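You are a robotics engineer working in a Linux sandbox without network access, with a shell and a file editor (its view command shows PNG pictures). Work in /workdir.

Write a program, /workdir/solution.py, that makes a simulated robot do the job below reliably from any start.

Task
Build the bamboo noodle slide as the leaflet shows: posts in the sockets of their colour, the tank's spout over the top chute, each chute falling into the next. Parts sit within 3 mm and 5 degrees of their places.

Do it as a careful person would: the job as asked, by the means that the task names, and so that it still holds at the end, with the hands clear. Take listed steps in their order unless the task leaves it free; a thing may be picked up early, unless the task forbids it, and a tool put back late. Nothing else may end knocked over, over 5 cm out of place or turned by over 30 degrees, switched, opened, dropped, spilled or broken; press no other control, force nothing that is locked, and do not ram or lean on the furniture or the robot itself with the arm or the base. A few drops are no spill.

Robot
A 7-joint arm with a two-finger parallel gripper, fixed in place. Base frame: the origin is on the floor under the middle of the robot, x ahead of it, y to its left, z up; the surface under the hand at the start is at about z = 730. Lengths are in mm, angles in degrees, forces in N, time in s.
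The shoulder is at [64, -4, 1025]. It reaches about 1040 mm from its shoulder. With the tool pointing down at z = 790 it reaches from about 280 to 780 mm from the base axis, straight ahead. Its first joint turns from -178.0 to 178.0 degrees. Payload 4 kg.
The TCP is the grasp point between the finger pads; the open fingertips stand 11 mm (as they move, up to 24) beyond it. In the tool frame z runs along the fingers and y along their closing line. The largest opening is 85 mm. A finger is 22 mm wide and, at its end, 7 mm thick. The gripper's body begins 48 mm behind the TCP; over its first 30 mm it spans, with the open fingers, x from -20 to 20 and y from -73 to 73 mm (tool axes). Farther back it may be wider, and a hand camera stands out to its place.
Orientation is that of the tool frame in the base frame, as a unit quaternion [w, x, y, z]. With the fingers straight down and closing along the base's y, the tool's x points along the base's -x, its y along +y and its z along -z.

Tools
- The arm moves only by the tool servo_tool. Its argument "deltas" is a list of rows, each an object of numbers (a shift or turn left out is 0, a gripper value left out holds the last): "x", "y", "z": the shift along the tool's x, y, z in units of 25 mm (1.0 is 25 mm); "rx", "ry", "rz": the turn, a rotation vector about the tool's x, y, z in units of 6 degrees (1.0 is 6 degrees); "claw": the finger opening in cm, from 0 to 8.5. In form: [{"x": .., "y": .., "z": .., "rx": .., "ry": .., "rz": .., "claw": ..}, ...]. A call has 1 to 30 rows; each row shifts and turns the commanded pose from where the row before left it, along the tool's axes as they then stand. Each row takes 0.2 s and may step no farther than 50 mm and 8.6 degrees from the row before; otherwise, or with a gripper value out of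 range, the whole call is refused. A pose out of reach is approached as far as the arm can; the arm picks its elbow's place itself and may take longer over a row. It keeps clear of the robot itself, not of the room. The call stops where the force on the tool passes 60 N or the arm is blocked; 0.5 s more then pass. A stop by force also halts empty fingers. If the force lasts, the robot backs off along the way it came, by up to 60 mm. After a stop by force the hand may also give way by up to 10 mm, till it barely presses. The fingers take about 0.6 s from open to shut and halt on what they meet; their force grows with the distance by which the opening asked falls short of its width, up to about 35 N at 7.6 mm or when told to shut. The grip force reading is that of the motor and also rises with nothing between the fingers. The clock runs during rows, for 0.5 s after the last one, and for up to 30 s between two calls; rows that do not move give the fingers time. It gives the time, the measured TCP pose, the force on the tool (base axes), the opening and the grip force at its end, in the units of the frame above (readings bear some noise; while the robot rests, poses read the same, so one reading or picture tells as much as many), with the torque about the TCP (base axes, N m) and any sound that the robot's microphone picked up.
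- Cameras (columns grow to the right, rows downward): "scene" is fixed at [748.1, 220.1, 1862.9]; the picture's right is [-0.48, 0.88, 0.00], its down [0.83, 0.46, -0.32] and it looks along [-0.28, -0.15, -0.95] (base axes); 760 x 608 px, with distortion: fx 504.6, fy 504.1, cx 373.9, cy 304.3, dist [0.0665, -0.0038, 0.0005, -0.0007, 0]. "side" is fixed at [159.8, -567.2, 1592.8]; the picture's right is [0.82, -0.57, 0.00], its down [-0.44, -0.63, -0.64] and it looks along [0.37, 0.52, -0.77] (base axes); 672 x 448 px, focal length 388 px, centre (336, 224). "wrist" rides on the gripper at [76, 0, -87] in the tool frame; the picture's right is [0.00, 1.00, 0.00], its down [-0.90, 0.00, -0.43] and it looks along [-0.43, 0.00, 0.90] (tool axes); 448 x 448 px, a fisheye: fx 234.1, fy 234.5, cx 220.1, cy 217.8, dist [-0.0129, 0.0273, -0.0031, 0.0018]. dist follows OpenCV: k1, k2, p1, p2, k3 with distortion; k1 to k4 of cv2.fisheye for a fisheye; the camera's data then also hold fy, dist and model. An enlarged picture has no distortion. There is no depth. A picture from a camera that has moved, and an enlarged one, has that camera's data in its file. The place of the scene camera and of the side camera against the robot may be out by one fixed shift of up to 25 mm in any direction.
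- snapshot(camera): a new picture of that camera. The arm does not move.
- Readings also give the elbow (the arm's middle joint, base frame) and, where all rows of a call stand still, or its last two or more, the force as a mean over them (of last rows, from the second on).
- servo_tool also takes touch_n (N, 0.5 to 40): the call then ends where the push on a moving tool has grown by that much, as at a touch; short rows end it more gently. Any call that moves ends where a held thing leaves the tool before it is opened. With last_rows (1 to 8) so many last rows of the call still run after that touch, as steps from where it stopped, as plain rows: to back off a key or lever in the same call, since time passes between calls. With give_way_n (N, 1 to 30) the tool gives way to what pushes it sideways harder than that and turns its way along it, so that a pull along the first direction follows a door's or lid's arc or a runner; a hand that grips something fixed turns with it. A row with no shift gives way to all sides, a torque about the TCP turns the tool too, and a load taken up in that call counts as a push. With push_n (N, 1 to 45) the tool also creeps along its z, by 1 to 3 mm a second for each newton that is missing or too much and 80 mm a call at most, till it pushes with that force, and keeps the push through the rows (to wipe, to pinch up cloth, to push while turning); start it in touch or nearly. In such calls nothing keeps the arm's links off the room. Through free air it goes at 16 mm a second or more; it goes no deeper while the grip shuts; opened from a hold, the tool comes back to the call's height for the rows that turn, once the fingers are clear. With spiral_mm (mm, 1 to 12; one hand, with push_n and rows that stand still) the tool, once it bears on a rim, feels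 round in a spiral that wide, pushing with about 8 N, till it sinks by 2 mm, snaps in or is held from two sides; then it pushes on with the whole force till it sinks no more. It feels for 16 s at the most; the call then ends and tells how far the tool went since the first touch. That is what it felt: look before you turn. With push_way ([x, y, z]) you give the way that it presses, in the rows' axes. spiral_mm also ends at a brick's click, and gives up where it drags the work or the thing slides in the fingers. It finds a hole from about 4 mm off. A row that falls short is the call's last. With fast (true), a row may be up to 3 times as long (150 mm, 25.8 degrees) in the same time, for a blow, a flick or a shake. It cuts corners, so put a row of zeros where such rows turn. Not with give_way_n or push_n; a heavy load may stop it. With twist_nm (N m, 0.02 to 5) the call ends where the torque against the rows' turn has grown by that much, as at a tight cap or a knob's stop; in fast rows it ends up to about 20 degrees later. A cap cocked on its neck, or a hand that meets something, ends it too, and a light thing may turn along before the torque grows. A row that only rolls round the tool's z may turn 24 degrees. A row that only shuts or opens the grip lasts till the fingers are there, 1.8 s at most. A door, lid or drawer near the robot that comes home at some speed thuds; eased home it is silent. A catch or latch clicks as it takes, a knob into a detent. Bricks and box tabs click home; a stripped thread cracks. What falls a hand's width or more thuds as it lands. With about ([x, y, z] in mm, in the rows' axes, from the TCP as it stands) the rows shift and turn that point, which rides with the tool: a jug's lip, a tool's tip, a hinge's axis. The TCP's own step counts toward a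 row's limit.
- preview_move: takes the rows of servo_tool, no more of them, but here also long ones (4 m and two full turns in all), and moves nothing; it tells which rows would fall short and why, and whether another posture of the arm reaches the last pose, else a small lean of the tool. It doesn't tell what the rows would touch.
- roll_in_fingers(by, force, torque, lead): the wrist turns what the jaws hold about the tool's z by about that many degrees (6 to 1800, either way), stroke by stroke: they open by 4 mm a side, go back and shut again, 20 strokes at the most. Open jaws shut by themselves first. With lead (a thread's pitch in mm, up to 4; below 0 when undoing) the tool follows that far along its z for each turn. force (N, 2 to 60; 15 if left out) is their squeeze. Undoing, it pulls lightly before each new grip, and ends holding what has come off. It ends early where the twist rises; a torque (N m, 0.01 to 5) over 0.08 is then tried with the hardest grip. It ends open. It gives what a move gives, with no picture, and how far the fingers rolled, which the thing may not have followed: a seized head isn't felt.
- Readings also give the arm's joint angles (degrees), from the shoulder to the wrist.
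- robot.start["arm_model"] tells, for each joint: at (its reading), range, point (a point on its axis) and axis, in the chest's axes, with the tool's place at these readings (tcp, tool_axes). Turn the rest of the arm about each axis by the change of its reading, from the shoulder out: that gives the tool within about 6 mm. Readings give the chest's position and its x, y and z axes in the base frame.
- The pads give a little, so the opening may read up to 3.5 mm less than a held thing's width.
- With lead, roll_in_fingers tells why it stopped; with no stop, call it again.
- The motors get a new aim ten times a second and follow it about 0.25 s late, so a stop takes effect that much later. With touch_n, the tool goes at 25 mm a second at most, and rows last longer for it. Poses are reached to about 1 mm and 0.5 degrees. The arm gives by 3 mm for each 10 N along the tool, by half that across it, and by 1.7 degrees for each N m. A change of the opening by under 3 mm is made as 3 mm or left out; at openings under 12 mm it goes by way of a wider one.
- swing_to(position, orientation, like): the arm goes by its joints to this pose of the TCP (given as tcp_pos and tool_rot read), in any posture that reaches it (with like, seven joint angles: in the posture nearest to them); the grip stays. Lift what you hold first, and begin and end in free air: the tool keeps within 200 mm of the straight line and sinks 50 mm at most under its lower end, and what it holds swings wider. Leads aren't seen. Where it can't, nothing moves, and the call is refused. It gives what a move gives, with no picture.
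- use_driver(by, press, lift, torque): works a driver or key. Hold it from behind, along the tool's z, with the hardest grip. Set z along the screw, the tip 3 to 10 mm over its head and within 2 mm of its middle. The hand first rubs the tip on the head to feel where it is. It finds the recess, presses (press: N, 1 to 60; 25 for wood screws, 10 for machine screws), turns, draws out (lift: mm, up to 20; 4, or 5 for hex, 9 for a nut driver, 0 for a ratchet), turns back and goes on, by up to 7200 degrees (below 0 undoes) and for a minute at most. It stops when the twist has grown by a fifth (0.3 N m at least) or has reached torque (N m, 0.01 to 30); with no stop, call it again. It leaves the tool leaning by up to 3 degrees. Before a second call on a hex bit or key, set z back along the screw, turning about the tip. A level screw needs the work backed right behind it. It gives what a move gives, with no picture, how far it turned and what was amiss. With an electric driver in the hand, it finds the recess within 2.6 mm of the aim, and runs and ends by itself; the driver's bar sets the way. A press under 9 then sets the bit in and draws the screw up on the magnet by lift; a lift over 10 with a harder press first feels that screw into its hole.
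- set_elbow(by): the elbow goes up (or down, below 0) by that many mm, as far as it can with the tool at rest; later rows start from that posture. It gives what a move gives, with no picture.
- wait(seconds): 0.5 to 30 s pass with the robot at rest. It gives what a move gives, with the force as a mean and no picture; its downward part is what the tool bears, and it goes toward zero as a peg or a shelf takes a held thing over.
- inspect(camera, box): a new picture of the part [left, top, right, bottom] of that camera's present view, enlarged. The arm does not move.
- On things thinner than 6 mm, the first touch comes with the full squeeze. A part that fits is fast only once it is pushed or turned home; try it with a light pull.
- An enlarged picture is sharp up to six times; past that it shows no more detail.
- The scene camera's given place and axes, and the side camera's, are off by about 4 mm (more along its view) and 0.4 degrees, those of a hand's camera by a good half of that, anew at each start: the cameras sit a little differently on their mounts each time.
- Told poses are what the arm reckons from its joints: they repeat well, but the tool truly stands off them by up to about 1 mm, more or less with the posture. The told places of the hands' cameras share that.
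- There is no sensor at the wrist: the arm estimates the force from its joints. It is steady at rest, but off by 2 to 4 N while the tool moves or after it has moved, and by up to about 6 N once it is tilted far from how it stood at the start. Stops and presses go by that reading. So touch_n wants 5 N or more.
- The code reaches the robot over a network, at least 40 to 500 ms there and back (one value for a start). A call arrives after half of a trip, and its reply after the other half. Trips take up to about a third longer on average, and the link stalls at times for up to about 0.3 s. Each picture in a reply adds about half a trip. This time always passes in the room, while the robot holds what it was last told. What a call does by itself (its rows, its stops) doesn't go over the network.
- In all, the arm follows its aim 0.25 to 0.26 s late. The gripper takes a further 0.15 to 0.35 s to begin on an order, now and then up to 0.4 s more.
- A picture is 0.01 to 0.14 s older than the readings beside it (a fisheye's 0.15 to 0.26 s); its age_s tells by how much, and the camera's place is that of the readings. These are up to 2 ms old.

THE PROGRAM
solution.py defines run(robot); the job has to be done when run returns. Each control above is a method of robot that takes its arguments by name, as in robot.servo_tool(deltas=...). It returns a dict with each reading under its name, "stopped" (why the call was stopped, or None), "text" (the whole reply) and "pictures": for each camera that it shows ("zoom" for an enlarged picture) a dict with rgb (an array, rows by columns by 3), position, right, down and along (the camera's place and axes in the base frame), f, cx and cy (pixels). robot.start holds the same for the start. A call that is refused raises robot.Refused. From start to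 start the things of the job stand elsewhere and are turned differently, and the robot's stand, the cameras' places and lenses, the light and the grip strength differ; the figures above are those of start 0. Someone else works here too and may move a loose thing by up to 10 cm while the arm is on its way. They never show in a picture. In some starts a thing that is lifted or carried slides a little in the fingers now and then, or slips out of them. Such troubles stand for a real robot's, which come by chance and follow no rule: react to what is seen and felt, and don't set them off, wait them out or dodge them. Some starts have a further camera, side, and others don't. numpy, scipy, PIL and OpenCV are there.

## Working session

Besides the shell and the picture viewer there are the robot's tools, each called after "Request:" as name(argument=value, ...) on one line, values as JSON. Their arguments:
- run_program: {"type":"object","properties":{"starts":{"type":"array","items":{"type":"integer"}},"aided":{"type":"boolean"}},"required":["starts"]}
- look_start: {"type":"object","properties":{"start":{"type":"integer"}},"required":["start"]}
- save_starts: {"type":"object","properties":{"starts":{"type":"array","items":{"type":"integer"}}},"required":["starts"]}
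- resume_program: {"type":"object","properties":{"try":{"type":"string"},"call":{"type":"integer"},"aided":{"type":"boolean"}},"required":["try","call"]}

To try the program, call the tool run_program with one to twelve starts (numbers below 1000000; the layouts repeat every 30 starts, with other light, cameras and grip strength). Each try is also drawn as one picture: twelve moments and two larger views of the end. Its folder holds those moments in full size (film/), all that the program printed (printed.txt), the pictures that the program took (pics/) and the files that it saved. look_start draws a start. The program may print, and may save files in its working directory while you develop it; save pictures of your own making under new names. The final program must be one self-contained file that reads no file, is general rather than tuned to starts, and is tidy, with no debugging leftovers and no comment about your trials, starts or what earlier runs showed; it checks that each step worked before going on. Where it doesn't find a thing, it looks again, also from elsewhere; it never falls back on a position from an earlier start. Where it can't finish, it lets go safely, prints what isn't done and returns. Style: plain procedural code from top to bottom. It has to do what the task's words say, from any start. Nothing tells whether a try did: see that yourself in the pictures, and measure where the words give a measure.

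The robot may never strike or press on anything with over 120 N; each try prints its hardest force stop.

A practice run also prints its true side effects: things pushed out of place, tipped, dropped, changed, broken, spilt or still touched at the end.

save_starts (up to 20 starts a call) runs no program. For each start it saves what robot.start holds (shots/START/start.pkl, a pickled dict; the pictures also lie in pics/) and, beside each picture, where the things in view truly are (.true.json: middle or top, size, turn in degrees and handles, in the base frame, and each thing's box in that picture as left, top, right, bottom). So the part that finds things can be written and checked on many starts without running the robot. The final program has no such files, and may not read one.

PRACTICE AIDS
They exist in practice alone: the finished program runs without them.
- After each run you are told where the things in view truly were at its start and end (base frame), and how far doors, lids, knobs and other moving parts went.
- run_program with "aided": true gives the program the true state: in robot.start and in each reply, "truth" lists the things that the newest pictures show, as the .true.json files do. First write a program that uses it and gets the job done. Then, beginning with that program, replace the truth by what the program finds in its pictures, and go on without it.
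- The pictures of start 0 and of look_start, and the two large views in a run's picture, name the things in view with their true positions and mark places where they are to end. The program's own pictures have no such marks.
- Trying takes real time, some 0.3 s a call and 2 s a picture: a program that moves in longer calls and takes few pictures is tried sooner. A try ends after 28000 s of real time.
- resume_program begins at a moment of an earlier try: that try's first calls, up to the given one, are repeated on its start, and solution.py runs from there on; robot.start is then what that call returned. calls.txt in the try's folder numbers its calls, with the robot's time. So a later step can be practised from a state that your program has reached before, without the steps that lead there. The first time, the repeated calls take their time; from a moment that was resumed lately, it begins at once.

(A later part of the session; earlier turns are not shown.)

```bash
cd /workdir; cat src/a_head.py src/b_models.py src/c_arm.py
```

```text
"""Build the bamboo noodle slide.

Every part has a coloured surface model. The models are fitted to edges in the hand camera's
pictures, on the table, in the fingers and in place; they also serve to plan clear grasps and paths.
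Lengths are in mm, angles in degrees, and poses are 4 x 4 matrices in the base frame.
"""
from functools import lru_cache
from itertools import product
from types import SimpleNamespace

import cv2
import numpy as np
from numpy.linalg import inv, norm
from scipy.optimize import linear_sum_assignment
from scipy.spatial import ConvexHull, cKDTree
from scipy.spatial.transform import Rotation

TABLE = 730.0


# ---------------------------------------------------------------- poses

def shift(x=0.0, y=0.0, z=0.0):
    pose = np.eye(4)
    pose[:3, 3] = x, y, z
    return pose


def turn(axis, degrees):
    i, j = {"x": (1, 2), "y": (2, 0), "z": (0, 1)}[axis]
    cos, sin = np.cos(np.radians(degrees)), np.sin(np.radians(degrees))
    pose = np.eye(4)
    pose[i, i], pose[i, j], pose[j, i], pose[j, j] = cos, -sin, sin, cos
    return pose


def from_vector(vector):
    """The pose of a shift and a rotation vector."""
    pose = shift(*vector[:3])
    pose[:3, :3] = cv2.Rodrigues(np.radians(np.asarray(vector[3:], float)))[0]
    return pose


def to_vector(pose):
    return np.r_[pose[:3, 3], Rotation.from_matrix(pose[:3, :3]).as_rotvec(degrees=True)]


def apply(pose, points):
    return points @ pose[:3, :3].T + pose[:3, 3]


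def apart(first, second):
    """The distance and the angle between two poses."""
    vector = to_vector(inv(first) @ second)
    return norm(vector[:3]), norm(vector[3:])


def unit(vectors):
    return vectors / (norm(vectors, axis=-1, keepdims=True) + 1e-9)


def angle(sine, cosine):
    return np.degrees(np.arctan2(sine, cosine))


# ---------------------------------------------------------------- models of the parts and the hand

COLOURS = {
    "table": (110, 80, 68), "wood": (238, 198, 132), "pale": (245, 220, 155), "green": (112, 142, 58),
    "red": (205, 70, 58), "yellow": (235, 178, 48), "blue": (72, 95, 170), "white": (232, 222, 202),
    "black": (52, 44, 42), "orange": (220, 155, 80), "lining": (190, 165, 105), "china": (190, 180, 165),
    "wicker": (150, 100, 35), "staves": (205, 155, 95), "hollow": (110, 95, 60),
}
# The posts by their colour: the height of the shoulder under the peg, and the sockets on the board.
POSTS = {"red": (45, [(102, -80), (2, -80)]), "yellow": (95, [(125, 75), (125, -25)]),
         "blue": (145, [(-35, 98), (65, 98)]), "white": (200, [(-127, 98)])}
CUP_RINGS, TUB_RING, FLAG_SOCKET = [(-45, 25), (40, 12)], (-79, -75), (-130, 15)
BOARD_TOP, PEG = 20, 12
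CHUTE_RIM = shift(z=45.6) @ turn("y", 6)
IN_SOCKET = np.array([0, 0, 12.0])  # the point of the flag's pole that stays in place as it leans


def lathe(profile, pose=np.eye(4), sectors=28, arc=360):
    """Faces turned from (radius, height, colour up to the next point), listed up the outside."""
    around = np.radians(np.linspace(0, arc, sectors + 1))
    rings = [apply(pose, np.c_[r * np.cos(around), r * np.sin(around), np.full(sectors + 1, z)])
             for r, z, *_ in profile]
    return [(np.array([low[k], low[k + 1], high[k + 1], high[k]]), point[2])
            for point, low, high in zip(profile, rings, rings[1:]) for k in range(sectors)]


def block(low, high, colour, pose=np.eye(4)):
    corners = apply(pose, np.array([[x, y, z] for x in (low[0], high[0]) for y in (low[1], high[1])
                                    for z in (low[2], high[2])], float))
    sides = [0, 1, 3, 2], [4, 6, 7, 5], [0, 4, 5, 1], [2, 3, 7, 6], [0, 2, 6, 4], [1, 5, 7, 3]
    return [(corners[side], colour) for side in sides]


def peg_hole(colour):
    return [(0, PEG, "black"), (10.3, PEG, "black"), (10.3, 1.5, colour), (11.8, 0, colour)]


def board_faces():
    faces = block((-164.1, -134, 0), (164.1, 134, BOARD_TOP), "wood")
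    for colour, (_, sockets) in POSTS.items():
        wall = [(20.4, 0, colour), (20.4, 17.2, colour), (16.9, 17.2, colour), (15.4, 15.7, colour), (15.4, 0)]
        for socket in sockets:
            faces += lathe(wall, shift(*socket, BOARD_TOP))
    for ring, radius in zip([*CUP_RINGS, TUB_RING], (25.7, 25.7, 52.6)):
        bead = [(radius + out, z, "black") for out, z in ((2.3, 0), (2.3, 3.3), (1, 4.7), (-1, 4.7), (-2.3, 3.3), (-2.3, 0))]
        faces += lathe(bead, shift(*ring, BOARD_TOP), 36)
    sleeve = [(11.8, 0, "black"), (11.8, 23.5, "black"), (6.7, 23.5, "black"), (6.7, 0)]
    return faces + lathe(sleeve, shift(*FLAG_SOCKET, BOARD_TOP))


def post_faces(colour):
    shoulder = POSTS[colour][0]
    profile = [(0, 0, "green"), (13.5, 0, "green"), (15, 1.5, "green"), (15, 22.5, colour), (15, 35.2, "green")]
    for node in range(75, shoulder - 10, 75):
        profile += [(15, node - 1.2, "pale"), (16, node, "pale"), (15, node + 1.2, "green")]
    return lathe(profile + [(15, shoulder, "green"), (10, shoulder, "pale"), (10, shoulder + PEG - 1.5, "pale"),
                            (8.5, shoulder + PEG, "pale"), (0, shoulder + PEG)])


def chute_faces():
    """The open end lies toward +x, and the feet stand on z = 0."""
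    along = CHUTE_RIM @ turn("y", 90) @ turn("z", -90)
    pipe = [(19.5, -100, "pale"), (23.2, -100, "green"), (23.2, 0, "green"), (23.2, 100, "pale"), (19.5, 100, "lining"),
            (19.5, 0, "lining"), (19.5, -100)]
    end_wall = [(0, -99.5, "pale"), (19.5, -99.5, "pale"), (19.5, -95, "lining"), (0, -95)]
    faces = lathe(pipe, along, 14, 180) + lathe(end_wall, along, 14, 180)
    for low, high in ((-100, 19.5), (100, 23.2)), ((-100, -23.2), (100, -19.5)), ((-99.5, -19.5), (-95, 19.5)):
        faces += block((*low, -0.1), (*high, 0), "pale", CHUTE_RIM)[-1:]
    for x, height in (-50, 32), (50, 22):
        faces += lathe([*peg_hole("lining"), (17, 0, "lining"), (17, height)], shift(x), 20)
    return faces


def faces_of(kind):
    """The faces of a kind of thing, upright, with the middle of its underside at the origin."""
    if kind in POSTS:
        return post_faces(kind)
    if kind == "board":
        return board_faces()
    if kind == "chute":
        return chute_faces()
    if kind == "cup":
        return lathe([(0, 0, "blue"), (21.3, 0, "blue"), (27.8, 48, "blue"), (25, 48, "china"), (20, 5, "china"), (0, 5)])
    if kind == "tub":
        return lathe([(0, 0, "staves"), (49.7, 0, "staves"), (49.7, 41.5, "wood"), (45.3, 41.5, "staves"),
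                      (45.3, 5, "staves"), (0, 5)], sectors=36)
    if kind == "sieve":
        return lathe([(0, 0, "orange"), (30, 0, "orange"), (44, 28, "orange"), (52, 28, "orange"), (52, 32, "orange"),
                      (42, 32, "wicker"), (28, 2.5, "wicker"), (0, 2.5)], sectors=36)
    if kind == "tank":
        return lathe([*peg_hole("green"), (27, 0, "green"), (27, 14.3, "pale"), (27.7, 15.5, "pale"),
                      (27, 16.7, "green"), (27, 60, "green"), (23, 60, "hollow"), (23, 20, "hollow"), (0, 20)]
                     ) + lathe([(5, 0, "pale"), (5, 36, "pale"), (0, 36)], shift(25, 0, 27) @ turn("y", 93), 16)
    if kind == "lid":
        return lathe([(0, 0, "wood"), (22.4, 0, "wood"), (22.4, 7, "wood"), (27.9, 7, "wood"), (27.9, 12, "wood"),
                      (8.6, 12, "black"), (8.6, 28, "black"), (0, 28)])
    if kind == "flag":
        pole = [(0, 0, "pale"), (4.8, 0, "pale"), (6, 1.2, "pale"), (6, 160, "pale"), (0, 160)]
        return lathe(pole, sectors=16) + block((5, -1, 54), (40.3, 1, 155), "red")
    sheet = block((0, -210, 0), (1, 210, 312), "white", turn("y", 28.5))
    return sheet + block((2, -210, 0), (185, 210, 1), "china")  # the leaflet, leaning back over its foot


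def features(rgb):
    """Brightness and two hues on a log scale, so that steps in them don't depend on the light."""
    mix = np.array([[0.2, 0.2, 0.2], [1, -1, 0], [0.4, 0.4, -0.8]], np.float32)
    return np.log(np.asarray(rgb, np.float32) + 12) @ mix.T


def surface(faces):
    quads = np.array([quad for quad, _ in faces])
    normals = unit(np.cross(quads[:, 2] - quads[:, 0], quads[:, 3] - quads[:, 1]))
    return SimpleNamespace(quads=quads, normals=normals, colours=np.array([COLOURS[name] for _, name in faces], float))


@lru_cache(None)
def model(kind):
    """A surface with points along its edges, for the pictures, and points all over it, for clearance."""
    shape = surface(faces_of(kind))
    edges, cloud = {}, []
    for face, quad in enumerate(shape.quads):
        for ends in zip(quad.round(3), np.roll(quad, -1, 0).round(3)):
            edges.setdefault(tuple(sorted(map(tuple, ends))), []).append(face)
        a, b, c, d = quad
        across = np.linspace(0, 1, 2 + int(max(norm(b - a), norm(c - d)) / 9))[:, None, None]
        up = np.linspace(0, 1, 2 + int(norm(d - a) / 9))[:, None]
        cloud.append(((a + across * (b - a)) * (1 - up) + (d + across * (c - d)) * up).reshape(-1, 3))
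    samples = []
    for ends, (first, *others) in edges.items():
        start, run = np.array(ends[0]), np.subtract(ends[1], ends[0])
        second = others[0] if others else first
        crisp = (not others or shape.normals[first] @ shape.normals[second] < 0.85
                 or (shape.colours[first] != shape.colours[second]).any())
        count = int(np.ceil(norm(run) / 6))
        samples += [(start + run * (k + 0.5) / count, unit(run), (first, second), crisp) for k in range(count)]
    shape.points, shape.tangents, shape.sides, shape.crisp = map(np.array, zip(*samples))
    cloud = np.vstack(cloud)
    shape.cloud = cloud[np.unique((cloud / 3).round(), axis=0, return_index=True)[1]]
    shape.tree = cKDTree(shape.cloud)
    shape.low, shape.high = cloud.min(0), cloud.max(0)
    shape.middle, shape.radius = (shape.low + shape.high) / 2, norm(shape.high - shape.low) / 2
    return shape


def fingertip(gap):
    """How far the fingertips stand beyond the TCP."""
    return np.sqrt(57.5 ** 2 - (gap / 2 - 5.5) ** 2) - 33


def finger_faces(gap, tool):
    """The fingers and their links, as far as they hide things from the hand camera."""
    side, tip = gap / 2, fingertip(gap)
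    faces = block((-20, -40, -95), (20, 40, -55), "black", tool)
    for half in tool, tool @ turn("z", 180):
        inner = half @ shift(0, 12.7, -78) @ turn("x", -angle(side - 5.5, tip + 33))
        outer = half @ shift(0, side + 22, tip - 53) @ turn("x", 45 - side * 0.85)
        faces += block((-11, side + 0.8, tip - 38), (11, side + 9, tip), "black", half)
        faces += block((-8, side + 7, tip - 45), (8, side + 16, tip - 4), "black", half)
        faces += block((-19.5, -6, 0), (19.5, 9, 63), "black", inner) + block((-14, -8, -70), (14, 8, 8), "black", outer)
    return faces


def hand_boxes(gap):
    """The low and high corners of boxes round the hand, in the tool frame."""
    side, tip = gap / 2, fingertip(gap)
    finger = [((-11, side, tip - 38), (11, side + 7.5, tip)), ((-11, side + 7, tip - 38), (11, side + 13, tip - 6)),
              ((-14, side, tip - 45), (14, side + 20, tip - 30)), ((-19.5, side, tip - 62), (19.5, side + 31, tip - 42))]
    finger += [((x0, -y1, z0), (x1, -y0, z1)) for (x0, y0, z0), (x1, y1, z1) in finger]
    links = 63 + gap / 8.5
    return np.array(finger + [
        ((-19.5, -links, -95), (19.5, links, -48)), ((-32, -43, -110), (32, 43, -78)),
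        ((-40, -28, -310), (40, 28, -95)), ((-28, -40, -310), (28, 40, -95)), ((-55, -18, -122), (-30, 18, -85)),
        ((30, -17, -125), (102, 17, -76)), ((30, -46, -170), (82, 46, -138))])


# ---------------------------------------------------------------- the leaflet

def leaflet_steps():
    """The parts in the leaflet's order: kind, pose on the board, and the numbers of the steps they rest on."""
    listed = []

    def add(kind, pose, on=()):
        listed.append(SimpleNamespace(kind=kind, pose=shift(z=BOARD_TOP) @ pose, on=on))
        return len(listed) - 1

    for ring in CUP_RINGS:
        add("cup", shift(*ring))
    add("sieve", shift(*TUB_RING, 14), [add("tub", shift(*TUB_RING))])
    for colour in "red", "yellow", "blue":
        if colour == "blue":
            tank_post = add("white", shift(*POSTS["white"][1][0]))
        height, (high, low) = POSTS[colour][0], np.array(POSTS[colour][1])
        posts = [add(colour, shift(*socket)) for socket in (high, low)]
        add("chute", shift(*(high + low) / 2, height) @ turn("z", angle(*(low - high)[::-1])), posts)
    tank = shift(*POSTS["white"][1][0], POSTS["white"][0])
    add("lid", tank @ shift(z=53), [add("tank", tank, [tank_post])])
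    add("flag", shift(*FLAG_SOCKET) @ turn("z", -90))
    return listed


STEPS = leaflet_steps()


def placed(cell, number):
    return next((part for part in cell.things if part.step == number), None)


def loose_parts(cell):
    return [part for part in cell.things if part.step is None and part.kind not in ("board", "leaflet")]


def open_steps(cell):
    return [number for number in range(len(STEPS)) if not placed(cell, number)]


# ---------------------------------------------------------------- the arm

SHOULDER = np.array([60.0, 0.0, 1024.8])
UPPER_ARM, FOREARM, HAND = 420.7, 314.3, 309.4
# Joints 1, 2 and 4 to 7; joint 3 stays at zero, with the elbow up.
JOINT_LOW = np.array([-120, -60, 14, -150, 12, -170])
JOINT_HIGH = np.array([120, 110, 141, 150, 113, 170])
DOWN = turn("y", 180)
CAMERA = shift(76, 0, -87) @ turn("y", -25.47) @ turn("z", 90)


def tool_at(joints):
    j1, j2, j4, j5, j6, j7 = joints
    return (shift(*SHOULDER) @ turn("z", j1) @ turn("y", j2) @ shift(z=UPPER_ARM) @ turn("y", j4)
            @ shift(z=FOREARM) @ turn("z", -j5) @ turn("y", j6) @ turn("z", 180 - j7) @ shift(z=HAND))


def joints_at(tool):
    """The joint angles for a tool pose, with the arm stretched where it is out of reach."""
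    wrist = tool[:3, 3] - HAND * tool[:3, 2] - SHOULDER
    bend = np.arccos(np.clip((wrist @ wrist - UPPER_ARM ** 2 - FOREARM ** 2) / (2 * UPPER_ARM * FOREARM), -1, 1))
    j1, j4 = angle(wrist[1], wrist[0]), np.degrees(bend)
    j2 = angle(norm(wrist[:2]), wrist[2]) - angle(FOREARM * np.sin(bend), UPPER_ARM + FOREARM * np.cos(bend))
    rest = (turn("z", j1) @ turn("y", j2 + j4)).T[:3, :3] @ tool[:3, :3]
    return np.array([j1, j2, j4, angle(-rest[1, 2], rest[0, 2]), angle(norm(rest[:2, 2]), rest[2, 2]),
                     angle(rest[2, 1], rest[2, 0])])


def joint_room(tool):
    """Degrees left to the nearest joint limit; below zero where the pose can't be had."""
    joints = joints_at(tool)
    return min((joints - JOINT_LOW).min(), (JOINT_HIGH - joints).min())


def note(cell, reply):
    """Keep the readings of a reply."""
    w, x, y, z = reply["tool_rot"]
    cell.tool = shift(*reply["tcp_pos"])
    cell.tool[:3, :3] = Rotation.from_quat([x, y, z, w]).as_matrix()
    cell.gap = reply["finger_gap"]
    return reply


def pause(cell, seconds=0.5):
    """Let the arm come to rest, and go on from where it stands."""
    note(cell, cell.robot.wait(seconds=seconds))
    cell.aim = cell.tool


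def set_gap(cell, gap):
    note(cell, cell.robot.servo_tool(deltas=[{"claw": float(np.clip(gap, 0, 85)) / 10}]))


def straight(start, end):
    """A leg of a path: the tool pose as a function of the share done."""
    vector = to_vector(inv(start) @ end)
    return lambda share: start @ from_vector(share * vector)


def by_joints(start, end):
    first, last = joints_at(start), joints_at(end)
    return lambda share: tool_at(first + share * (last - first))


def steps(leg, step):
    """Poses along a leg, at most a step apart, with half steps at the ends."""
    shares = np.linspace(0, 1, 13)
    poses = [leg(share) for share in shares]
    spans = [apart(a, b) for a, b in zip(poses, poses[1:])]
    done = np.cumsum([0] + [max(length / step, degrees / 7.5, 1e-6) for length, degrees in spans])
    marks = np.cumsum([0.5] + [1] * int(done[-1]) + [0.5])
    return [leg(share) for share in np.interp(marks / marks[-1] * done[-1], done, shares)]


def follow(cell, poses, **options):
    """Send the tool through the poses. Tells whether it got to the last without a stop."""
    for first in range(0, len(poses), 30):
        path = [cell.aim] + poses[first:first + 30]
        vectors = [to_vector(inv(a) @ b) / [25, 25, 25, 6, 6, 6] for a, b in zip(path, path[1:])]
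        rows = [dict(zip(("x", "y", "z", "rx", "ry", "rz"), vector.tolist())) for vector in vectors]
        if note(cell, cell.robot.servo_tool(deltas=rows, **options))["stopped"]:
            cell.aim = cell.tool
            return False
        cell.aim = path[-1]
    return True


def move(cell, pose, step=40, **options):
    return follow(cell, steps(straight(cell.aim, pose), step), **options)


def swing(cell, pose):
    """Go to a pose by the joints, which also brings the elbow upright. Tells whether it got there without a stop."""
    x, y, z, w = Rotation.from_matrix(pose[:3, :3]).as_quat().tolist()
    like = np.insert(joints_at(pose), 2, 0).tolist()
    stopped = note(cell, cell.robot.swing_to(position=pose[:3, 3].tolist(), orientation=[w, x, y, z], like=like))["stopped"]
    cell.aim = cell.tool if stopped else pose
    return not stopped


def looking_down(azimuth, radius, height):
    """The tool pose that holds the camera at this place round the shoulder, looking straight down."""
    camera = shift(*SHOULDER[:2], TABLE + height) @ turn("z", azimuth) @ shift(radius) @ turn("x", 180) @ turn("z", 90)
    return camera @ inv(CAMERA)
```

```bash
cd /workdir; cat src/f_plan.py
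```

```text
# ---------------------------------------------------------------- planning grasps and paths

APPROACH = 60  # the hand comes to a grasp, and leaves it, this far along its fingers
SPARE = 13  # the fingers open this much wider than the thing
LIFT = 35
ROOM, CEILING = 30, 1290  # the clearance wanted for a swing of the arm, and the most height for it
EASY, HARD, DETOUR, RETRY = 5, 12, 3, 2  # costs of jobs
YAWS = range(-180, 180, 15)
# Pitches of the hand on a thing: for one that stands, to stand up one that lies, and to move or turn that.
LEANS = (0, 12, -12, 24, -24, 36, -36, 48, -48)
STEEP = (45, -45, 60, -60, 75, -75)
FLAT = (90, -90, 105, -105, 120, -120, 135, -135)
# How deep each kind goes into, or over, what takes it.
DEPTH = {"cup": 5, "tub": 5, "sieve": 28, "chute": PEG, "tank": PEG, "lid": 7, "flag": 24, **dict.fromkeys(POSTS, 17.5)}


@lru_cache(None)
def grasps(kind):
    """The ways to hold a kind of thing, best first.

    Each has a cost, a width, the tool's pose on the thing, and a hinge: the frame on the thing with
    y along the closing line and x along the axis round which it may roll between the pads.
    A rough grasp only serves to move the thing about the table.
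    """
    options = []

    def add(base, width, spins=(0,), rolls=(0,), pitches=LEANS, on_tool=(0, 0, 0), cost=0.0, axis=-90, rough=False):
        for spin, roll, pitch in product(spins, rolls, pitches):
            square = base @ turn("z", spin) @ turn("x", roll)
            options.append(SimpleNamespace(
                cost=cost + abs(pitch + 3) / 8 + abs(roll) / 3, width=width, hinge=square @ turn("y", axis), rough=rough,
                pose=square @ turn("y", pitch) @ DOWN @ inv(shift(*on_tool))))

    if kind in POSTS:
        shoulder, shallow = POSTS[kind][0], (0, 0, fingertip(30) - 5.5)
        add(shift(z=max(shoulder - 12, 44)), 30, pitches=LEANS[:7])
        add(shift(z=min(shoulder - 12, shoulder / 2 + 25)), 30, pitches=STEEP, on_tool=shallow, cost=3)
        for height in np.linspace(20, shoulder - 20, 1 + shoulder // 45):
            add(shift(z=height), 30, pitches=FLAT, on_tool=shallow, cost=abs(height - shoulder / 2) / 20, rough=True)
    elif kind == "cup":
        add(shift(z=36), 54)
        add(shift(z=36), 54, pitches=STEEP, on_tool=(0, 0, 5), cost=1)
        add(shift(z=20), 51, pitches=FLAT, on_tool=(0, 0, 12), rough=True)
    elif kind == "tub":
        add(shift(0, 47.5, 42), 5, (0, 180), pitches=LEANS[:5], axis=0)
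    elif kind == "sieve":  # only by the flange: a deeper pinch squeezes it out
        add(shift(0, 45.5, 27.3), 10, (0, 180), pitches=(0,), on_tool=(0, 0, fingertip(10)), axis=0)
    elif kind == "chute":
        for x in 0, -25, 25:
            add(CHUTE_RIM @ shift(x), 46, (0, 180), (0, 10, -10), on_tool=(0, 0, -3), cost=abs(x) / 12, axis=0)
            for roll, pitch in product((25, -25, 35, -35, 45, -45), LEANS[:5]):  # by one wall, on a chord of the pipe
                inner, depth = 19.5 * np.cos(np.radians(roll)), 19.5 * np.sin(np.radians(abs(roll)))
                on_tool = 0, np.sign(roll) * (23.2 + inner) / 2, fingertip(8) - depth + abs(pitch) / 5
                add(CHUTE_RIM @ shift(x), 23.2 - inner, (0, 180), (roll,), (pitch,), on_tool, abs(x) / 12, axis=0, rough=True)
        add(shift(-50, 0, 10), 34, (90, -90), pitches=STEEP[2:] + FLAT, on_tool=(0, 0, fingertip(34) - 5.5), rough=True)
    elif kind == "tank":
        off_spout = [spin + side for spin in (0, 15, -15, 30, -30, 45, -45) for side in (0, 180)]
        add(shift(z=46), 54, off_spout)
        add(shift(z=48), 54, range(0, 360, 15), pitches=STEEP, on_tool=(0, 0, 10), cost=2)
        add(shift(z=20), 54, off_spout, pitches=FLAT, on_tool=(0, 0, 12), rough=True)
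    elif kind == "lid":
        for pitch in LEANS[:7]:
            add(shift(z=14.5 + abs(pitch) / 4), 17.5, pitches=(pitch,), on_tool=(0, 0, fingertip(17.5) - abs(pitch) / 12))
    elif kind == "flag":  # by a corner of the pads, between the socket and the cloth; a roll round the pole adds reach
        fine = [(45, -pitch) for pitch in (35, 40, 45, 50, 55, 60, 75, 90)]
        rough = [*product((45,), (45, 60, 75, 90)), *product((25,), FLAT[2:]), (178.6, 90), (178.6, -90)]
        for spin, roll, (height, pitch) in product((82, -82), (0, 12, -12), fine + rough):
            side = np.sign(pitch)
            corner = 11 * side * np.sign(90.5 - abs(pitch)), 0, fingertip(12)
            add(shift(z=height), 12, (spin + roll + 90 + 90 * side,), pitches=(pitch,),
                on_tool=apply(turn("y", -pitch - 180), np.array([(4.5 - abs(roll) / 6) * side, 0, 0])) + corner,
                cost=abs(height - 45) / 10 - abs(pitch) / 8 + abs(roll), rough=roll != 0 or (height, pitch) in rough)
    elif kind == "flag tip":  # beside the cloth, or down to its top edge with fingers that don't dip far toward it
        for spin, pitch in product(range(0, 360, 15), (0, 6, -6, 12, -12, 20, -20)):
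            over_cloth = 20 < spin % 180 < 160
            if not over_cloth or pitch * np.cos(np.radians(spin)) < 5.5:
                add(shift(z=155.3 if over_cloth else 149), 12, (spin,), pitches=(pitch,), on_tool=(0, 0, fingertip(12)),
                    cost=2 * over_cloth)
    options.sort(key=lambda option: option.cost)
    if kind == "flag tip":
        return options
    aloft = shift(z=2 * TABLE)
    points = apply(aloft, model(kind).cloud)
    return [option for option in options if box_distance(points, aloft @ option.pose, hand_boxes(option.width + SPARE)) > 1.5]


def obstacles(cell, without=None):
    return np.vstack([apply(part.pose, model(part.kind).cloud) for part in cell.things if part is not without])


def box_distance(points, pose, boxes):
    """How near the points and the table come to boxes that ride on the pose; 40 mm at the most."""
    local = apply(inv(pose), points)
    local = local[((local > boxes[:, 0].min(0) - 40) & (local < boxes[:, 1].max(0) + 40)).all(1), None]
    outside = np.maximum(boxes[:, 0] - local, local - boxes[:, 1])
    distances = norm(outside.clip(0), axis=2) + outside.max(2).clip(None, 0)
    return min(distances.min(initial=40), pose[2, 3] + (boxes * pose[2, :3]).min(1).sum(1).min() - TABLE + 4)


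def clearance(points, tool, gap, sweep=0):
    """How near the points come to the hand, swept back along its fingers, and to the forearm."""
    boxes = hand_boxes(gap)
    boxes[:, 0, 2] -= sweep
    j1, j2 = joints_at(tool)[:2]
    elbow = (shift(*SHOULDER) @ turn("z", j1) @ turn("y", j2) @ shift(z=UPPER_ARM))[:3, 3]
    wrist = tool[:3, 3] - HAND * tool[:3, 2]
    high = points[points[:, 2] > min(wrist[2], elbow[2]) - 100] - wrist
    off_forearm = high - (high @ unit(elbow - wrist)).clip(0, FOREARM)[:, None] * unit(elbow - wrist)
    return min(box_distance(points, tool, boxes), norm(off_forearm, axis=1).min(initial=100) - 55)


def best_stand(points, part_pose, grasp, yaws, rise):
    """The best tool pose for a grasp on a thing that may be taken as turned by any of the yaws, with its cost."""
    options = []
    for yaw, cost in yaws.items():
        tool = part_pose @ turn("z", yaw) @ grasp.pose
        room = tool[2, 2] < 0.1 and min(map(joint_room, (tool, shift(z=rise) @ tool, tool @ shift(z=-APPROACH))))
        if room > 0:
            options.append((cost + max(0, 12 - room) / 3 + abs(joints_at(tool)[5]) / 150, yaw, tool))
    best = np.inf, None
    for cost, _, tool in sorted(options, key=lambda option: option[:2]):
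        if cost < best[0]:
            gap = grasp.width + SPARE
            clear = min(clearance(points, tool, gap, APPROACH), clearance(points, shift(z=rise) @ tool, grasp.width))
            if clear > 1.5 and cost + max(0, 30 / clear - 2) < best[0]:
                best = cost + max(0, 30 / clear - 2), tool
    return best


def yaws_for(kind, pose):
    """The turns about its own axis with which a part may be handled, and what each costs."""
    if kind == "flag" and pose[2, 2] > 0.9:  # it can be turned once it stands in its socket
        return {yaw: abs(yaw) / 90 for yaw in YAWS}
    return dict.fromkeys(YAWS if kind in ROUND else (0,), 0)


def covered(points, kind, pose):
    """Whether something is in the way of lifting a part from this pose."""
    return any(model(kind).tree.query(apply(inv(shift(z=DEPTH[kind] + rise) @ pose), points), distance_upper_bound=2)[0].min() < 2
               for rise in (10, 25, 40))


def takes(cell, part, rough):
    """Each grasp, with the cost and the tool's pose for taking the part where it is. What was tried there costs more."""
    points = obstacles(cell, part)
    tried = [inv(part.pose) @ tool for tool in cell.tried if norm(tool[:3, 3] - middle(part)) < model(part.kind).radius + 20]
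    for grasp in [] if covered(points, part.kind, part.pose) else grasps(part.kind):
        if rough or not grasp.rough:
            yaws = {yaw: sum(RETRY * (max(apart(tool, turn("z", yaw) @ grasp.pose)) < 20) for tool in tried)
                    for yaw in (YAWS if part.kind in ROUND else (0,))}
            yield grasp, *best_stand(points, part.pose, grasp, yaws, LIFT)


def plan(cell, part, goal, options=None):
    """The best grasp that serves both to take the part and to set it at the goal; its cost is endless if there is none."""
    points, rise = obstacles(cell, part), DEPTH[part.kind] + LIFT
    best = SimpleNamespace(cost=np.inf)
    for grasp, cost, take in [] if covered(points, part.kind, goal) else options or takes(cell, part, False):
        if grasp.cost >= best.cost:
            break
        if grasp.cost + cost < best.cost:
            cost += grasp.cost + best_stand(points, goal, grasp, yaws_for(part.kind, goal), rise)[0]
            if cost < best.cost:
                best = SimpleNamespace(cost=cost, part=part, grasp=grasp, take=take, goal=goal)
    return best


def free_places(cell, part, rest):
    """Poses in which the part could lie on the table among the others, those near and easy to reach first."""
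    shape, others = model(part.kind), cKDTree(obstacles(cell, part)[:, :2])
    lying = resting(part.kind, shift(*-apply(rest, shape.middle)) @ rest)
    yaws = (0,) if part.kind in ROUND and abs(rest[2, 2]) > 0.9 else range(0, 360, 30)
    places = []
    for x, y, yaw in product(range(300, 750, 60), range(-540, 650, 60), yaws):
        pose = shift(x, y) @ turn("z", yaw) @ lying
        outline_xy = apply(pose, shape.cloud[::10])[:, :2]
        room, inside = others.query(outline_xy)[0].min(), -beyond_table(cell, outline_xy)
        if room > 15 and inside > 0:
            way = norm(middle(part)[:2] - [x, y])
            places.append((abs(np.hypot(x - SHOULDER[0], y) - 520) + way / 4 - min(room, 130) - 3 * min(room, inside, 45), pose))
    return [pose for _, pose in sorted(places, key=lambda place: place[0])]


def plan_aside(cell, part, goal=None, may_lie=True):
    """The best job that moves the part to a free place, from which the goal, if any, is to be had.

    A fallen part is stood up, or else laid on its side where it can be stood up next.
    """
    start, best = part.pose, SimpleNamespace(cost=np.inf)
    options = [option for option in takes(cell, part, True) if option[1] < np.inf]
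    standing = max(rests(part.kind, False), key=lambda rest: rest[2, :3] @ start[2, :3])
    sides = [rest for rest in rests(part.kind, True) if abs(rest[2, 2]) < 0.5 < 1 - start[2, 2] and part.kind != "flag"]
    for rest in [standing] + sorted(sides, key=lambda rest: -rest[2, :3] @ start[2, :3]) * may_lie:
        if not options or best.cost < np.inf:
            break
        least = min(grasp.cost + cost for grasp, cost, _ in options)
        for count, pose in enumerate(free_places(cell, part, rest)[:120 if rest is standing and may_lie else 24]):
            job = plan(cell, part, pose, options)
            if job.cost < best.cost and goal is not None:
                part.pose = pose
                job.cost += (plan(cell, part, goal) if rest is standing else plan_aside(cell, part, goal, False)).cost
                part.pose = start
            best = min(best, job, key=lambda option: option.cost)
            if best.cost < least + EASY + count * (0.25 if rest is standing and may_lie else 4):
                break
    return best


def plan_step(cell, kind, goal):
    """The next job toward a goal: straight there if that is easy, else by way of the table or past a neighbour."""
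    loose = loose_parts(cell)
    parts = [part for part in loose if part.kind == kind]
    if not parts:
        raise RuntimeError(f"no {kind} is to be seen")
    best = min((plan(cell, part, goal) for part in parts), key=lambda job: job.cost)
    for part, other in product(parts, loose):
        if best.cost > HARD and other is not part and norm(middle(other) - middle(part)) < 200:
            cell.things = [each for each in cell.things if each is not other]
            later = plan(cell, part, goal).cost + DETOUR
            cell.things.append(other)
            if later < best.cost:
                job = plan_aside(cell, other)
                job.cost += later
                best = min(best, job, key=lambda option: option.cost)
    for part in parts:
        if best.cost > HARD + DETOUR:
            job = plan_aside(cell, part, goal)
            job.cost += DETOUR
            best = min(best, job, key=lambda option: option.cost)
    return best


def pushes(cell, part):
    """Pushes that give a part more room or bring it nearer, best first: a frame with x along the way, and the length."""
    points, own = obstacles(cell, part), apply(part.pose, model(part.kind).cloud[::5])
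    floor, top = own[:, 2].min(), own[:, 2].max()
    around, options = cKDTree(points[points[:, 2] > floor + 3]), []

    def ease(way):
        return min(around.query(own + way)[0].min(), 45) - max(0, norm((middle(part) + way - SHOULDER)[:2]) - 650)

    for heading, length, aside, height in product(range(0, 360, 30), (40, 80), (0, 0.4, -0.4), (4, BOARD_TOP + 3)):
        ahead = shift(*middle(part)[:2], floor + height) @ turn("z", heading) @ shift(y=aside * model(part.kind).radius)
        way = ahead[:3, 0] * length
        if (floor + height < top - 5 and ease(way) > ease(0) + 8
                and beyond_table(cell, (own + way)[:, :2]) <= max(0, beyond_table(cell, own[:, :2]))
                and all(around.query(own + share * way)[0].min() > 3 for share in np.linspace(10 / length, 1, 6))):
            options.append((length / 3 + 40 * abs(aside) - ease(way), ahead, length))
    return [option[1:] for option in sorted(options, key=lambda option: option[0])]


def plan_nudge(cell, part):
    """The start and the end of the best push that the shut fingers can make, upright or leaning over the part, if any."""
    points, own = obstacles(cell, part), apply(part.pose, model(part.kind).cloud)
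    for (ahead, length), lean, spin in product(pushes(cell, part), (0, 15, 30, 45), range(0, 360, 90)):
        hand = turn("y", lean) @ turn("z", spin) @ DOWN
        hand = shift(z=-(hand_boxes(0) * hand[2, :3]).min(1).sum(1).min()) @ hand
        line = [ahead @ shift(x) @ hand for x in range(-150, 150, 3)]
        if joint_room(ahead @ hand) > 3:
            touch = next((k for k, tool in enumerate(line) if clearance(own, tool, 0, APPROACH) < 3), 0)
            poses = line[touch - 1:touch + 1 + length // 3]
            if touch and all(joint_room(tool) > 3 and clearance(points, tool, 0, APPROACH) > 2 for tool in poses):
                return poses[0], poses[-1]
    return None


def plan_twist(cell, flag, degrees):
    """A grasp on the standing flag's tip with which it can be turned by as much of the angle as possible."""
    points = obstacles(cell, flag)
    strokes = sorted({np.clip(degrees, -most, most) for most in (90, 70, 50, 30)}, key=abs, reverse=True)
    for margin, stroke in product((1, 0.5, 0), strokes):
        for grasp in grasps("flag tip"):
            poses = [flag.pose @ turn("z", share * stroke) @ grasp.pose for share in np.linspace(0, 1, 7)]
            if (all(joint_room(pose) > 8 * margin and joint_room(pose @ shift(z=-APPROACH * margin)) > 0 for pose in poses)
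                    and abs(joints_at(poses[0])[5] - joints_at(poses[-1])[5]) < 150
                    and all(clearance(points, pose, grasp.width + SPARE, APPROACH) > 6 for pose in poses)):
                return grasp, stroke
    raise RuntimeError("the flag can't be turned")


def room_at(cell, points, tool):
    """The clearance of the hand and its load at a pose; below zero where the arm can't get there."""
    room = clearance(points, tool, cell.gap) if joint_room(tool) > -3 else -50
    if not cell.held:
        return room
    shape = model(cell.held.kind)
    to_load = box_distance(points, tool @ cell.grip, np.array([[shape.low, shape.high]]))
    if to_load < 15:
        to_load = max(to_load, shape.tree.query(apply(inv(tool @ cell.grip), points), distance_upper_bound=20)[0].min() - 5)
    return min(room, to_load)


def leg_clearance(cell, points, leg):
    least = np.inf
    for tool in [leg(0)] + steps(leg, 25):
        least = min(least, room_at(cell, points, tool))
        if least < -5:
            break
    return least


def raised(tool, height):
    """The pose as near to a height as the arm can lift it, drawn toward the shoulder as far as reach demands."""
    inward = unit(np.r_[SHOULDER[:2] - (tool[:2, 3] - HAND * tool[:2, 2]), 0])
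    poses = (shift(*inward * pull) @ shift(z=rise) @ tool
             for rise in np.linspace(height - tool[2, 3], 0, 8) for pull in range(0, 200, 10))
    return next((pose for pose in poses if joint_room(pose) > 0 and abs(joints_at(pose) - joints_at(tool)).max() < 180), tool)


def way_up(cell, points, tool, height):
    """Poses from the tool's pose up to a height, with a step aside first where that is clearer, and whether they are clear."""
    wanted, best = min(12, room_at(cell, points, tool) - 1), (-np.inf, None)
    for x, y in [(0, 0)] + [(30 * np.cos(a), 30 * np.sin(a)) for a in np.radians(np.arange(0, 360, 45))]:
        poses = [tool, shift(x, y) @ tool, raised(shift(x, y) @ tool, height)]
        clear = min(leg_clearance(cell, points, straight(a, b)) for a, b in zip(poses, poses[1:]))
        best = max(best, (clear, poses), key=lambda option: option[0])
        if clear >= wanted:
            break
    return best[1], best[0] >= min(wanted, 2)


def free_height(cell, points, tool):
    """The least height to which the tool has to rise to have room all round."""
    heights = np.arange(tool[2, 3], CEILING, 15)
    return next((height for height in heights if room_at(cell, points, raised(tool, height)) >= ROOM), tool[2, 3])


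def route(cell, goal):
    """The lowest clear way to a pose: the poses up, the poses to swing through, and the poses down.

    A load is kept low, in case it slips. The empty hand goes over all loose things, in case one has been moved.
    """
    points, ends, best = obstacles(cell, cell.held), (cell.aim, goal), (0,)
    tops = [apply(part.pose, model(part.kind).cloud)[:, 2].max() for part in loose_parts(cell)]
    floors = [max(free_height(cell, points, pose), 0 if cell.held else max(tops, default=0) + 60) for pose in ends]
    for height, outward in product(np.arange(min(floors), CEILING, 30), (0, -80, 80, -160, 160) if cell.held else (0,)):
        heights = np.maximum(floors, height)
        first, last = map(raised, ends, heights)
        halfway = by_joints(first, last)(0.5)
        detour = shift(*unit(halfway[:2, 3]) * outward) @ halfway
        across = [first, detour, last] if outward and beyond_table(cell, detour[None, :2, 3]) < -40 else [first, last]
        clear = min(leg_clearance(cell, points, by_joints(a, b)) for a, b in zip(across, across[1:]))
        if clear > best[0]:
            (up, clear_up), (down, clear_down) = (way_up(cell, points, *end) for end in zip(ends, heights))
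            if clear_up and clear_down:
                best = clear, up, across[1:], down[-2::-1]
        if best[0] >= ROOM:
            break
    if best[0] == 0:
        raise RuntimeError("there is no clear way for the arm")
    return best[1:]
```

```bash
cd /workdir; cat src/h_task.py
```

```text
# ---------------------------------------------------------------- taking and placing

def close_in(cell, part, grasp):
    """Go to the part, look at it again, go down over it and shut the fingers."""
    set_gap(cell, grasp.width + SPARE)
    travel(cell, part.pose @ grasp.pose @ shift(z=-APPROACH))
    before = part.pose
    if refit(cell, part, [look(cell, points_of(part))], doubt=8) < 0.3 or apart(before, part.pose)[0] > 8:
        raise RuntimeError(f"the {part.kind} isn't where it was")
    tool = part.pose @ grasp.pose
    go(cell, tool @ shift(z=-30), 15)
    pause(cell)
    if not move(cell, tool, 5, touch_n=8) and apart(cell.tool, tool)[0] > 2:
        go(cell, tool @ shift(z=-APPROACH), 15)
        raise RuntimeError(f"the hand met something at the {part.kind}")
    if part.kind == "sieve":  # a hard first touch may flick it away
        set_gap(cell, grasp.width - 3)
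    set_gap(cell, 0)
    cell.held, cell.grasp, cell.grip = part, grasp, inv(cell.tool) @ part.pose
    if abs(cell.gap - grasp.width) > 4:
        release(cell, part.pose)
        raise RuntimeError(f"the grip on the {part.kind} is wrong")


def release(cell, pose):
    """Open the fingers and draw them back from the part, which is left at the pose."""
    cell.held.pose, cell.held = pose, None
    set_gap(cell, max(cell.gap, cell.grasp.width) + SPARE)
    go(cell, cell.aim @ shift(z=-APPROACH), 15)


def lower(cell, goal, depth):
    """Bring the held part down to the goal by touch. Gives how far above it the part stops."""
    tool = goal @ inv(cell.grip)
    go(cell, shift(z=cell.aim[2, 3] - tool[2, 3]) @ tool, 15)
    for height, step in (depth + 18, 5), (-3.5, 3), (-14, 3):
        free = move(cell, shift(z=height) @ tool, step, touch_n=12)
        if not free or height < 0 and cell.tool[2, 3] - tool[2, 3] > height + 1.5:
            break
        pause(cell)
    if depth and 2.5 < cell.tool[2, 3] - tool[2, 3] < depth + 6:  # it has met a rim, so feel round for the way in
        note(cell, cell.robot.servo_tool(deltas=[{}] * 3, push_n=14, spiral_mm=4, push_way=(-cell.tool[2, :3]).tolist()))
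    pause(cell)
    check_grip(cell)
    return cell.tool[2, 3] - tool[2, 3]


def take(cell, job):
    """Lift the job's part. If it slides as it is lifted off the table, it is put back."""
    part = job.part
    part.pose = job.take @ inv(job.grasp.pose)
    cell.tried.append(job.take)
    close_in(cell, part, job.grasp)
    start, lying = part.pose, on_table(part)
    go(cell, shift(z=LIFT + (0 if lying else DEPTH[part.kind])) @ cell.aim, 12)
    if (sight_held(cell)[1] > 2 * SLID or unseen(part)) and lying:
        lower(cell, start, 0)
        release(cell, start)
        raise RuntimeError(f"the {part.kind} has slid in the fingers")


def sight_seat(cell, step, views):
    """The pose that a step's part is to have, by the board and by the parts that are to carry it."""
    level, seat = cell.board.pose, cell.board.pose @ step.pose
    fit(cell, cell.board, views, np.array([3, 3, 0.5, 0.05, 0.05, 0.3]), shift(*seat[:3, 3]))
    board, cell.board.pose = cell.board.pose, level
    if cell.board.edges < 60:
        board = level
    elif cell.board.score < THERE:
        raise RuntimeError("the board isn't where it was")
    offsets = []
    for number in step.on:
        support, top = placed(cell, number), np.array([0, 0, model(STEPS[number].kind).high[2]])
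        support.pose = board @ STEPS[number].pose
        expected = apply(support.pose, top)
        fit(cell, support, views, np.array([3, 3, 0.5, 0.3, 0.3, 0.001 if support.kind in ROUND else 2]), shift(*expected))
        if support.edges > 40:
            if support.score < THERE:
                raise RuntimeError(f"the {support.kind} isn't in its place")
            offsets.append(apply(support.pose, top) - expected)
    return shift(*np.mean(offsets or [np.zeros(3)], 0)) @ board @ step.pose


def vantage(cell, tool):
    """A clear pose beside this one, from which the camera sees past the held part."""
    points, side = obstacles(cell, cell.held), unit(tool[:3, 1] * [1, 1, 0])
    ahead = np.cross(side, [0, 0, -1])
    poses = [shift(*side * aside + ahead * back) @ tool for back in (-45, 0) for aside in (60, -60, 35, -35, 0)]
    enough = min(15, room_at(cell, points, tool) - 3)
    return max(poses, key=lambda pose: min(leg_clearance(cell, points, straight(pose, tool)), enough) + min(joint_room(pose), 3))


def stand_for(cell, goal):
    """The cost and the tool's pose with which the part, as it is held now, can be set at the goal."""
    kind, grasp = cell.held.kind, SimpleNamespace(pose=inv(cell.grip), width=cell.grasp.width)
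    return best_stand(obstacles(cell, cell.held), goal, grasp, yaws_for(kind, goal), DEPTH[kind] + LIFT)


def put(cell, goal, step=None):
    """Set the held part down at the goal: the seat of a step, or a place on the table. Gives where it should be then."""
    part = cell.held
    depth = DEPTH[part.kind] if step else 0
    for _ in range(4):
        tool = stand_for(cell, goal)[1]
        if tool is None:
            raise RuntimeError(f"the {part.kind} is held too awry")
        seat = tool @ cell.grip
        if not travel(cell, vantage(cell, shift(z=depth + LIFT) @ tool) if step else shift(z=APPROACH) @ tool):
            continue
        view, shifted = sight_held(cell)
        if shifted > SLID:
            continue
        if step and unseen(part):
            raise RuntimeError(f"the {part.kind} isn't where it was in the fingers")
        if step:
            views = [view, look(cell, apply(goal, model(part.kind).cloud * [1.3, 1.3, 0]))]
            seat = sight_seat(cell, step, views) @ inv(goal) @ seat
        if -8 < lower(cell, seat, depth) < max(4, depth / 2) or not step:
            release(cell, cell.tool @ cell.grip if step else seat)
            return seat
        go(cell, shift(z=depth + LIFT) @ seat @ inv(cell.grip), 10)
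    raise RuntimeError(f"the {part.kind} doesn't go in")


def put_aside(cell):
    """Set the held part down at a free place."""
    pause(cell)
    check_grip(cell)
    part, upward = cell.held, (cell.tool @ cell.grip)[2, :3]
    for most, rest in product((HARD, np.inf), sorted(rests(part.kind, True), key=lambda rest: -rest[2, :3] @ upward)):
        for pose in free_places(cell, part, rest):
            if stand_for(cell, pose)[0] < most:
                put(cell, pose)
                return
    raise RuntimeError(f"there is no place for the {part.kind}")


def check_seen(cell, part):
    if refit(cell, part, [look(cell, points_of(part))]) < THERE:
        raise RuntimeError(f"the {part.kind} isn't where it was put")


def nudge(cell, kind):
    """Push a part that can't be taken where it lies a little way into the open."""
    for part in loose_parts(cell):
        poses = part.kind == kind and plan_nudge(cell, part)
        if poses:
            set_gap(cell, 0)
            travel(cell, poses[0] @ shift(z=-APPROACH))
            if move(cell, poses[0], 5, touch_n=8):
                move(cell, poses[1], 3, touch_n=8)
            go(cell, cell.aim @ shift(z=-APPROACH), 15)
            return


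def trim_flag(cell, flag, goal):
    """Turn the flag in its socket by its tip, stroke by stroke, till it stands upright and points the right way.

    Its foot is set down against the cloth's side of the socket, where the wall keeps it from leaning over.
    """
    propped = shift(z=160) @ turn("y", -2.5) @ shift(z=-160)
    proppings = 0
    for _ in range(9):
        offset = inv(flag.pose) @ goal
        degrees, lean = angle(offset[1, 0], offset[0, 0]), angle(norm(offset[:2, 2]), offset[2, 2])
        proppings += abs(degrees) < 2.5
        if abs(degrees) < 2.5 and (lean < 1.8 or proppings > 3):
            return
        grasp, stroke = plan_twist(cell, flag, degrees)
        close_in(cell, flag, grasp)
        turned = shift(*apply(flag.pose, IN_SOCKET) - apply(goal, IN_SOCKET)) @ goal @ turn("z", stroke - degrees)
        for pose in turned, turned @ propped, shift(z=-3) @ turned @ propped:
            leg = straight(cell.aim @ cell.grip, pose)
            follow(cell, steps(lambda share: leg(share) @ inv(cell.grip), 10))
        release(cell, goal @ turn("z", stroke - degrees))
        check_seen(cell, flag)
    raise RuntimeError("the flag doesn't stay turned")


def do_step(cell, number):
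    """Do the next job toward a step, and mark its part once that is seen to sit right."""
    step = STEPS[number]
    goal = cell.board.pose @ step.pose
    near = [part for part in loose_parts(cell) if part.kind == step.kind and apart(part.pose, goal)[0] < 5]
    if near and step.kind == "flag":
        trim_flag(cell, near[0], goal)
        near[0].step = number
    elif near and misfit(near[0], goal) < 0.8:
        near[0].step = number
    else:
        job = plan_step(cell, step.kind, goal)
        if job.cost == np.inf:
            nudge(cell, step.kind)
            raise RuntimeError(f"the {step.kind} can't be taken to its place from where it was")
        take(cell, job)
        seat = put(cell, job.goal, step if job.goal is goal else None)
        check_seen(cell, job.part)
        if job.goal is goal and step.kind != "flag":
            if misfit(job.part, seat) > 1:
                raise RuntimeError(f"the {step.kind} doesn't sit right")
            job.part.step = number


def give_up(cell):
    """Set down what is held, wherever the hand is if need be, and draw the hand clear."""
    try:
        if cell.held:
            move(cell, shift(z=TABLE - cell.aim[2, 3]) @ cell.aim, 5, touch_n=8)
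            release(cell, cell.tool @ cell.grip)
        rise(cell, max(cell.aim[2, 3], TABLE + 400))
    except (RuntimeError, cell.robot.Refused) as trouble:
        print(f"The hand isn't clear: {trouble}.")
    print("Not done:", ", ".join(f"{STEPS[number].kind} (step {number + 1})" for number in open_steps(cell)) or "the last check")


def run(robot):
    cell = SimpleNamespace(robot=robot, things=[], tried=[], board=None, table=None, mount=np.eye(4), held=None, grip=None)
    note(cell, robot.start)
    cell.aim = cell.tool
    doubts, troubles = 1, []
    for _ in range(80):
        try:
            if cell.held:
                put_aside(cell)
            if not open_steps(cell):
                survey(cell)
                if open_steps(cell):
                    raise RuntimeError(f"the {STEPS[open_steps(cell)[0]].kind} has left its place")
                print("The noodle slide is built.")
                return
            if doubts:
                survey(cell, doubts > 1)
            doubts = 0
            do_step(cell, open_steps(cell)[0])
        except (RuntimeError, cell.robot.Refused) as trouble:
            print(f"Looking again, since {trouble}.")
            troubles.append((len(open_steps(cell)), str(trouble)))
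            doubts = troubles.count(troubles[-1])
            if doubts == 5 or len(troubles) == 20:
                break
    give_up(cell)
```

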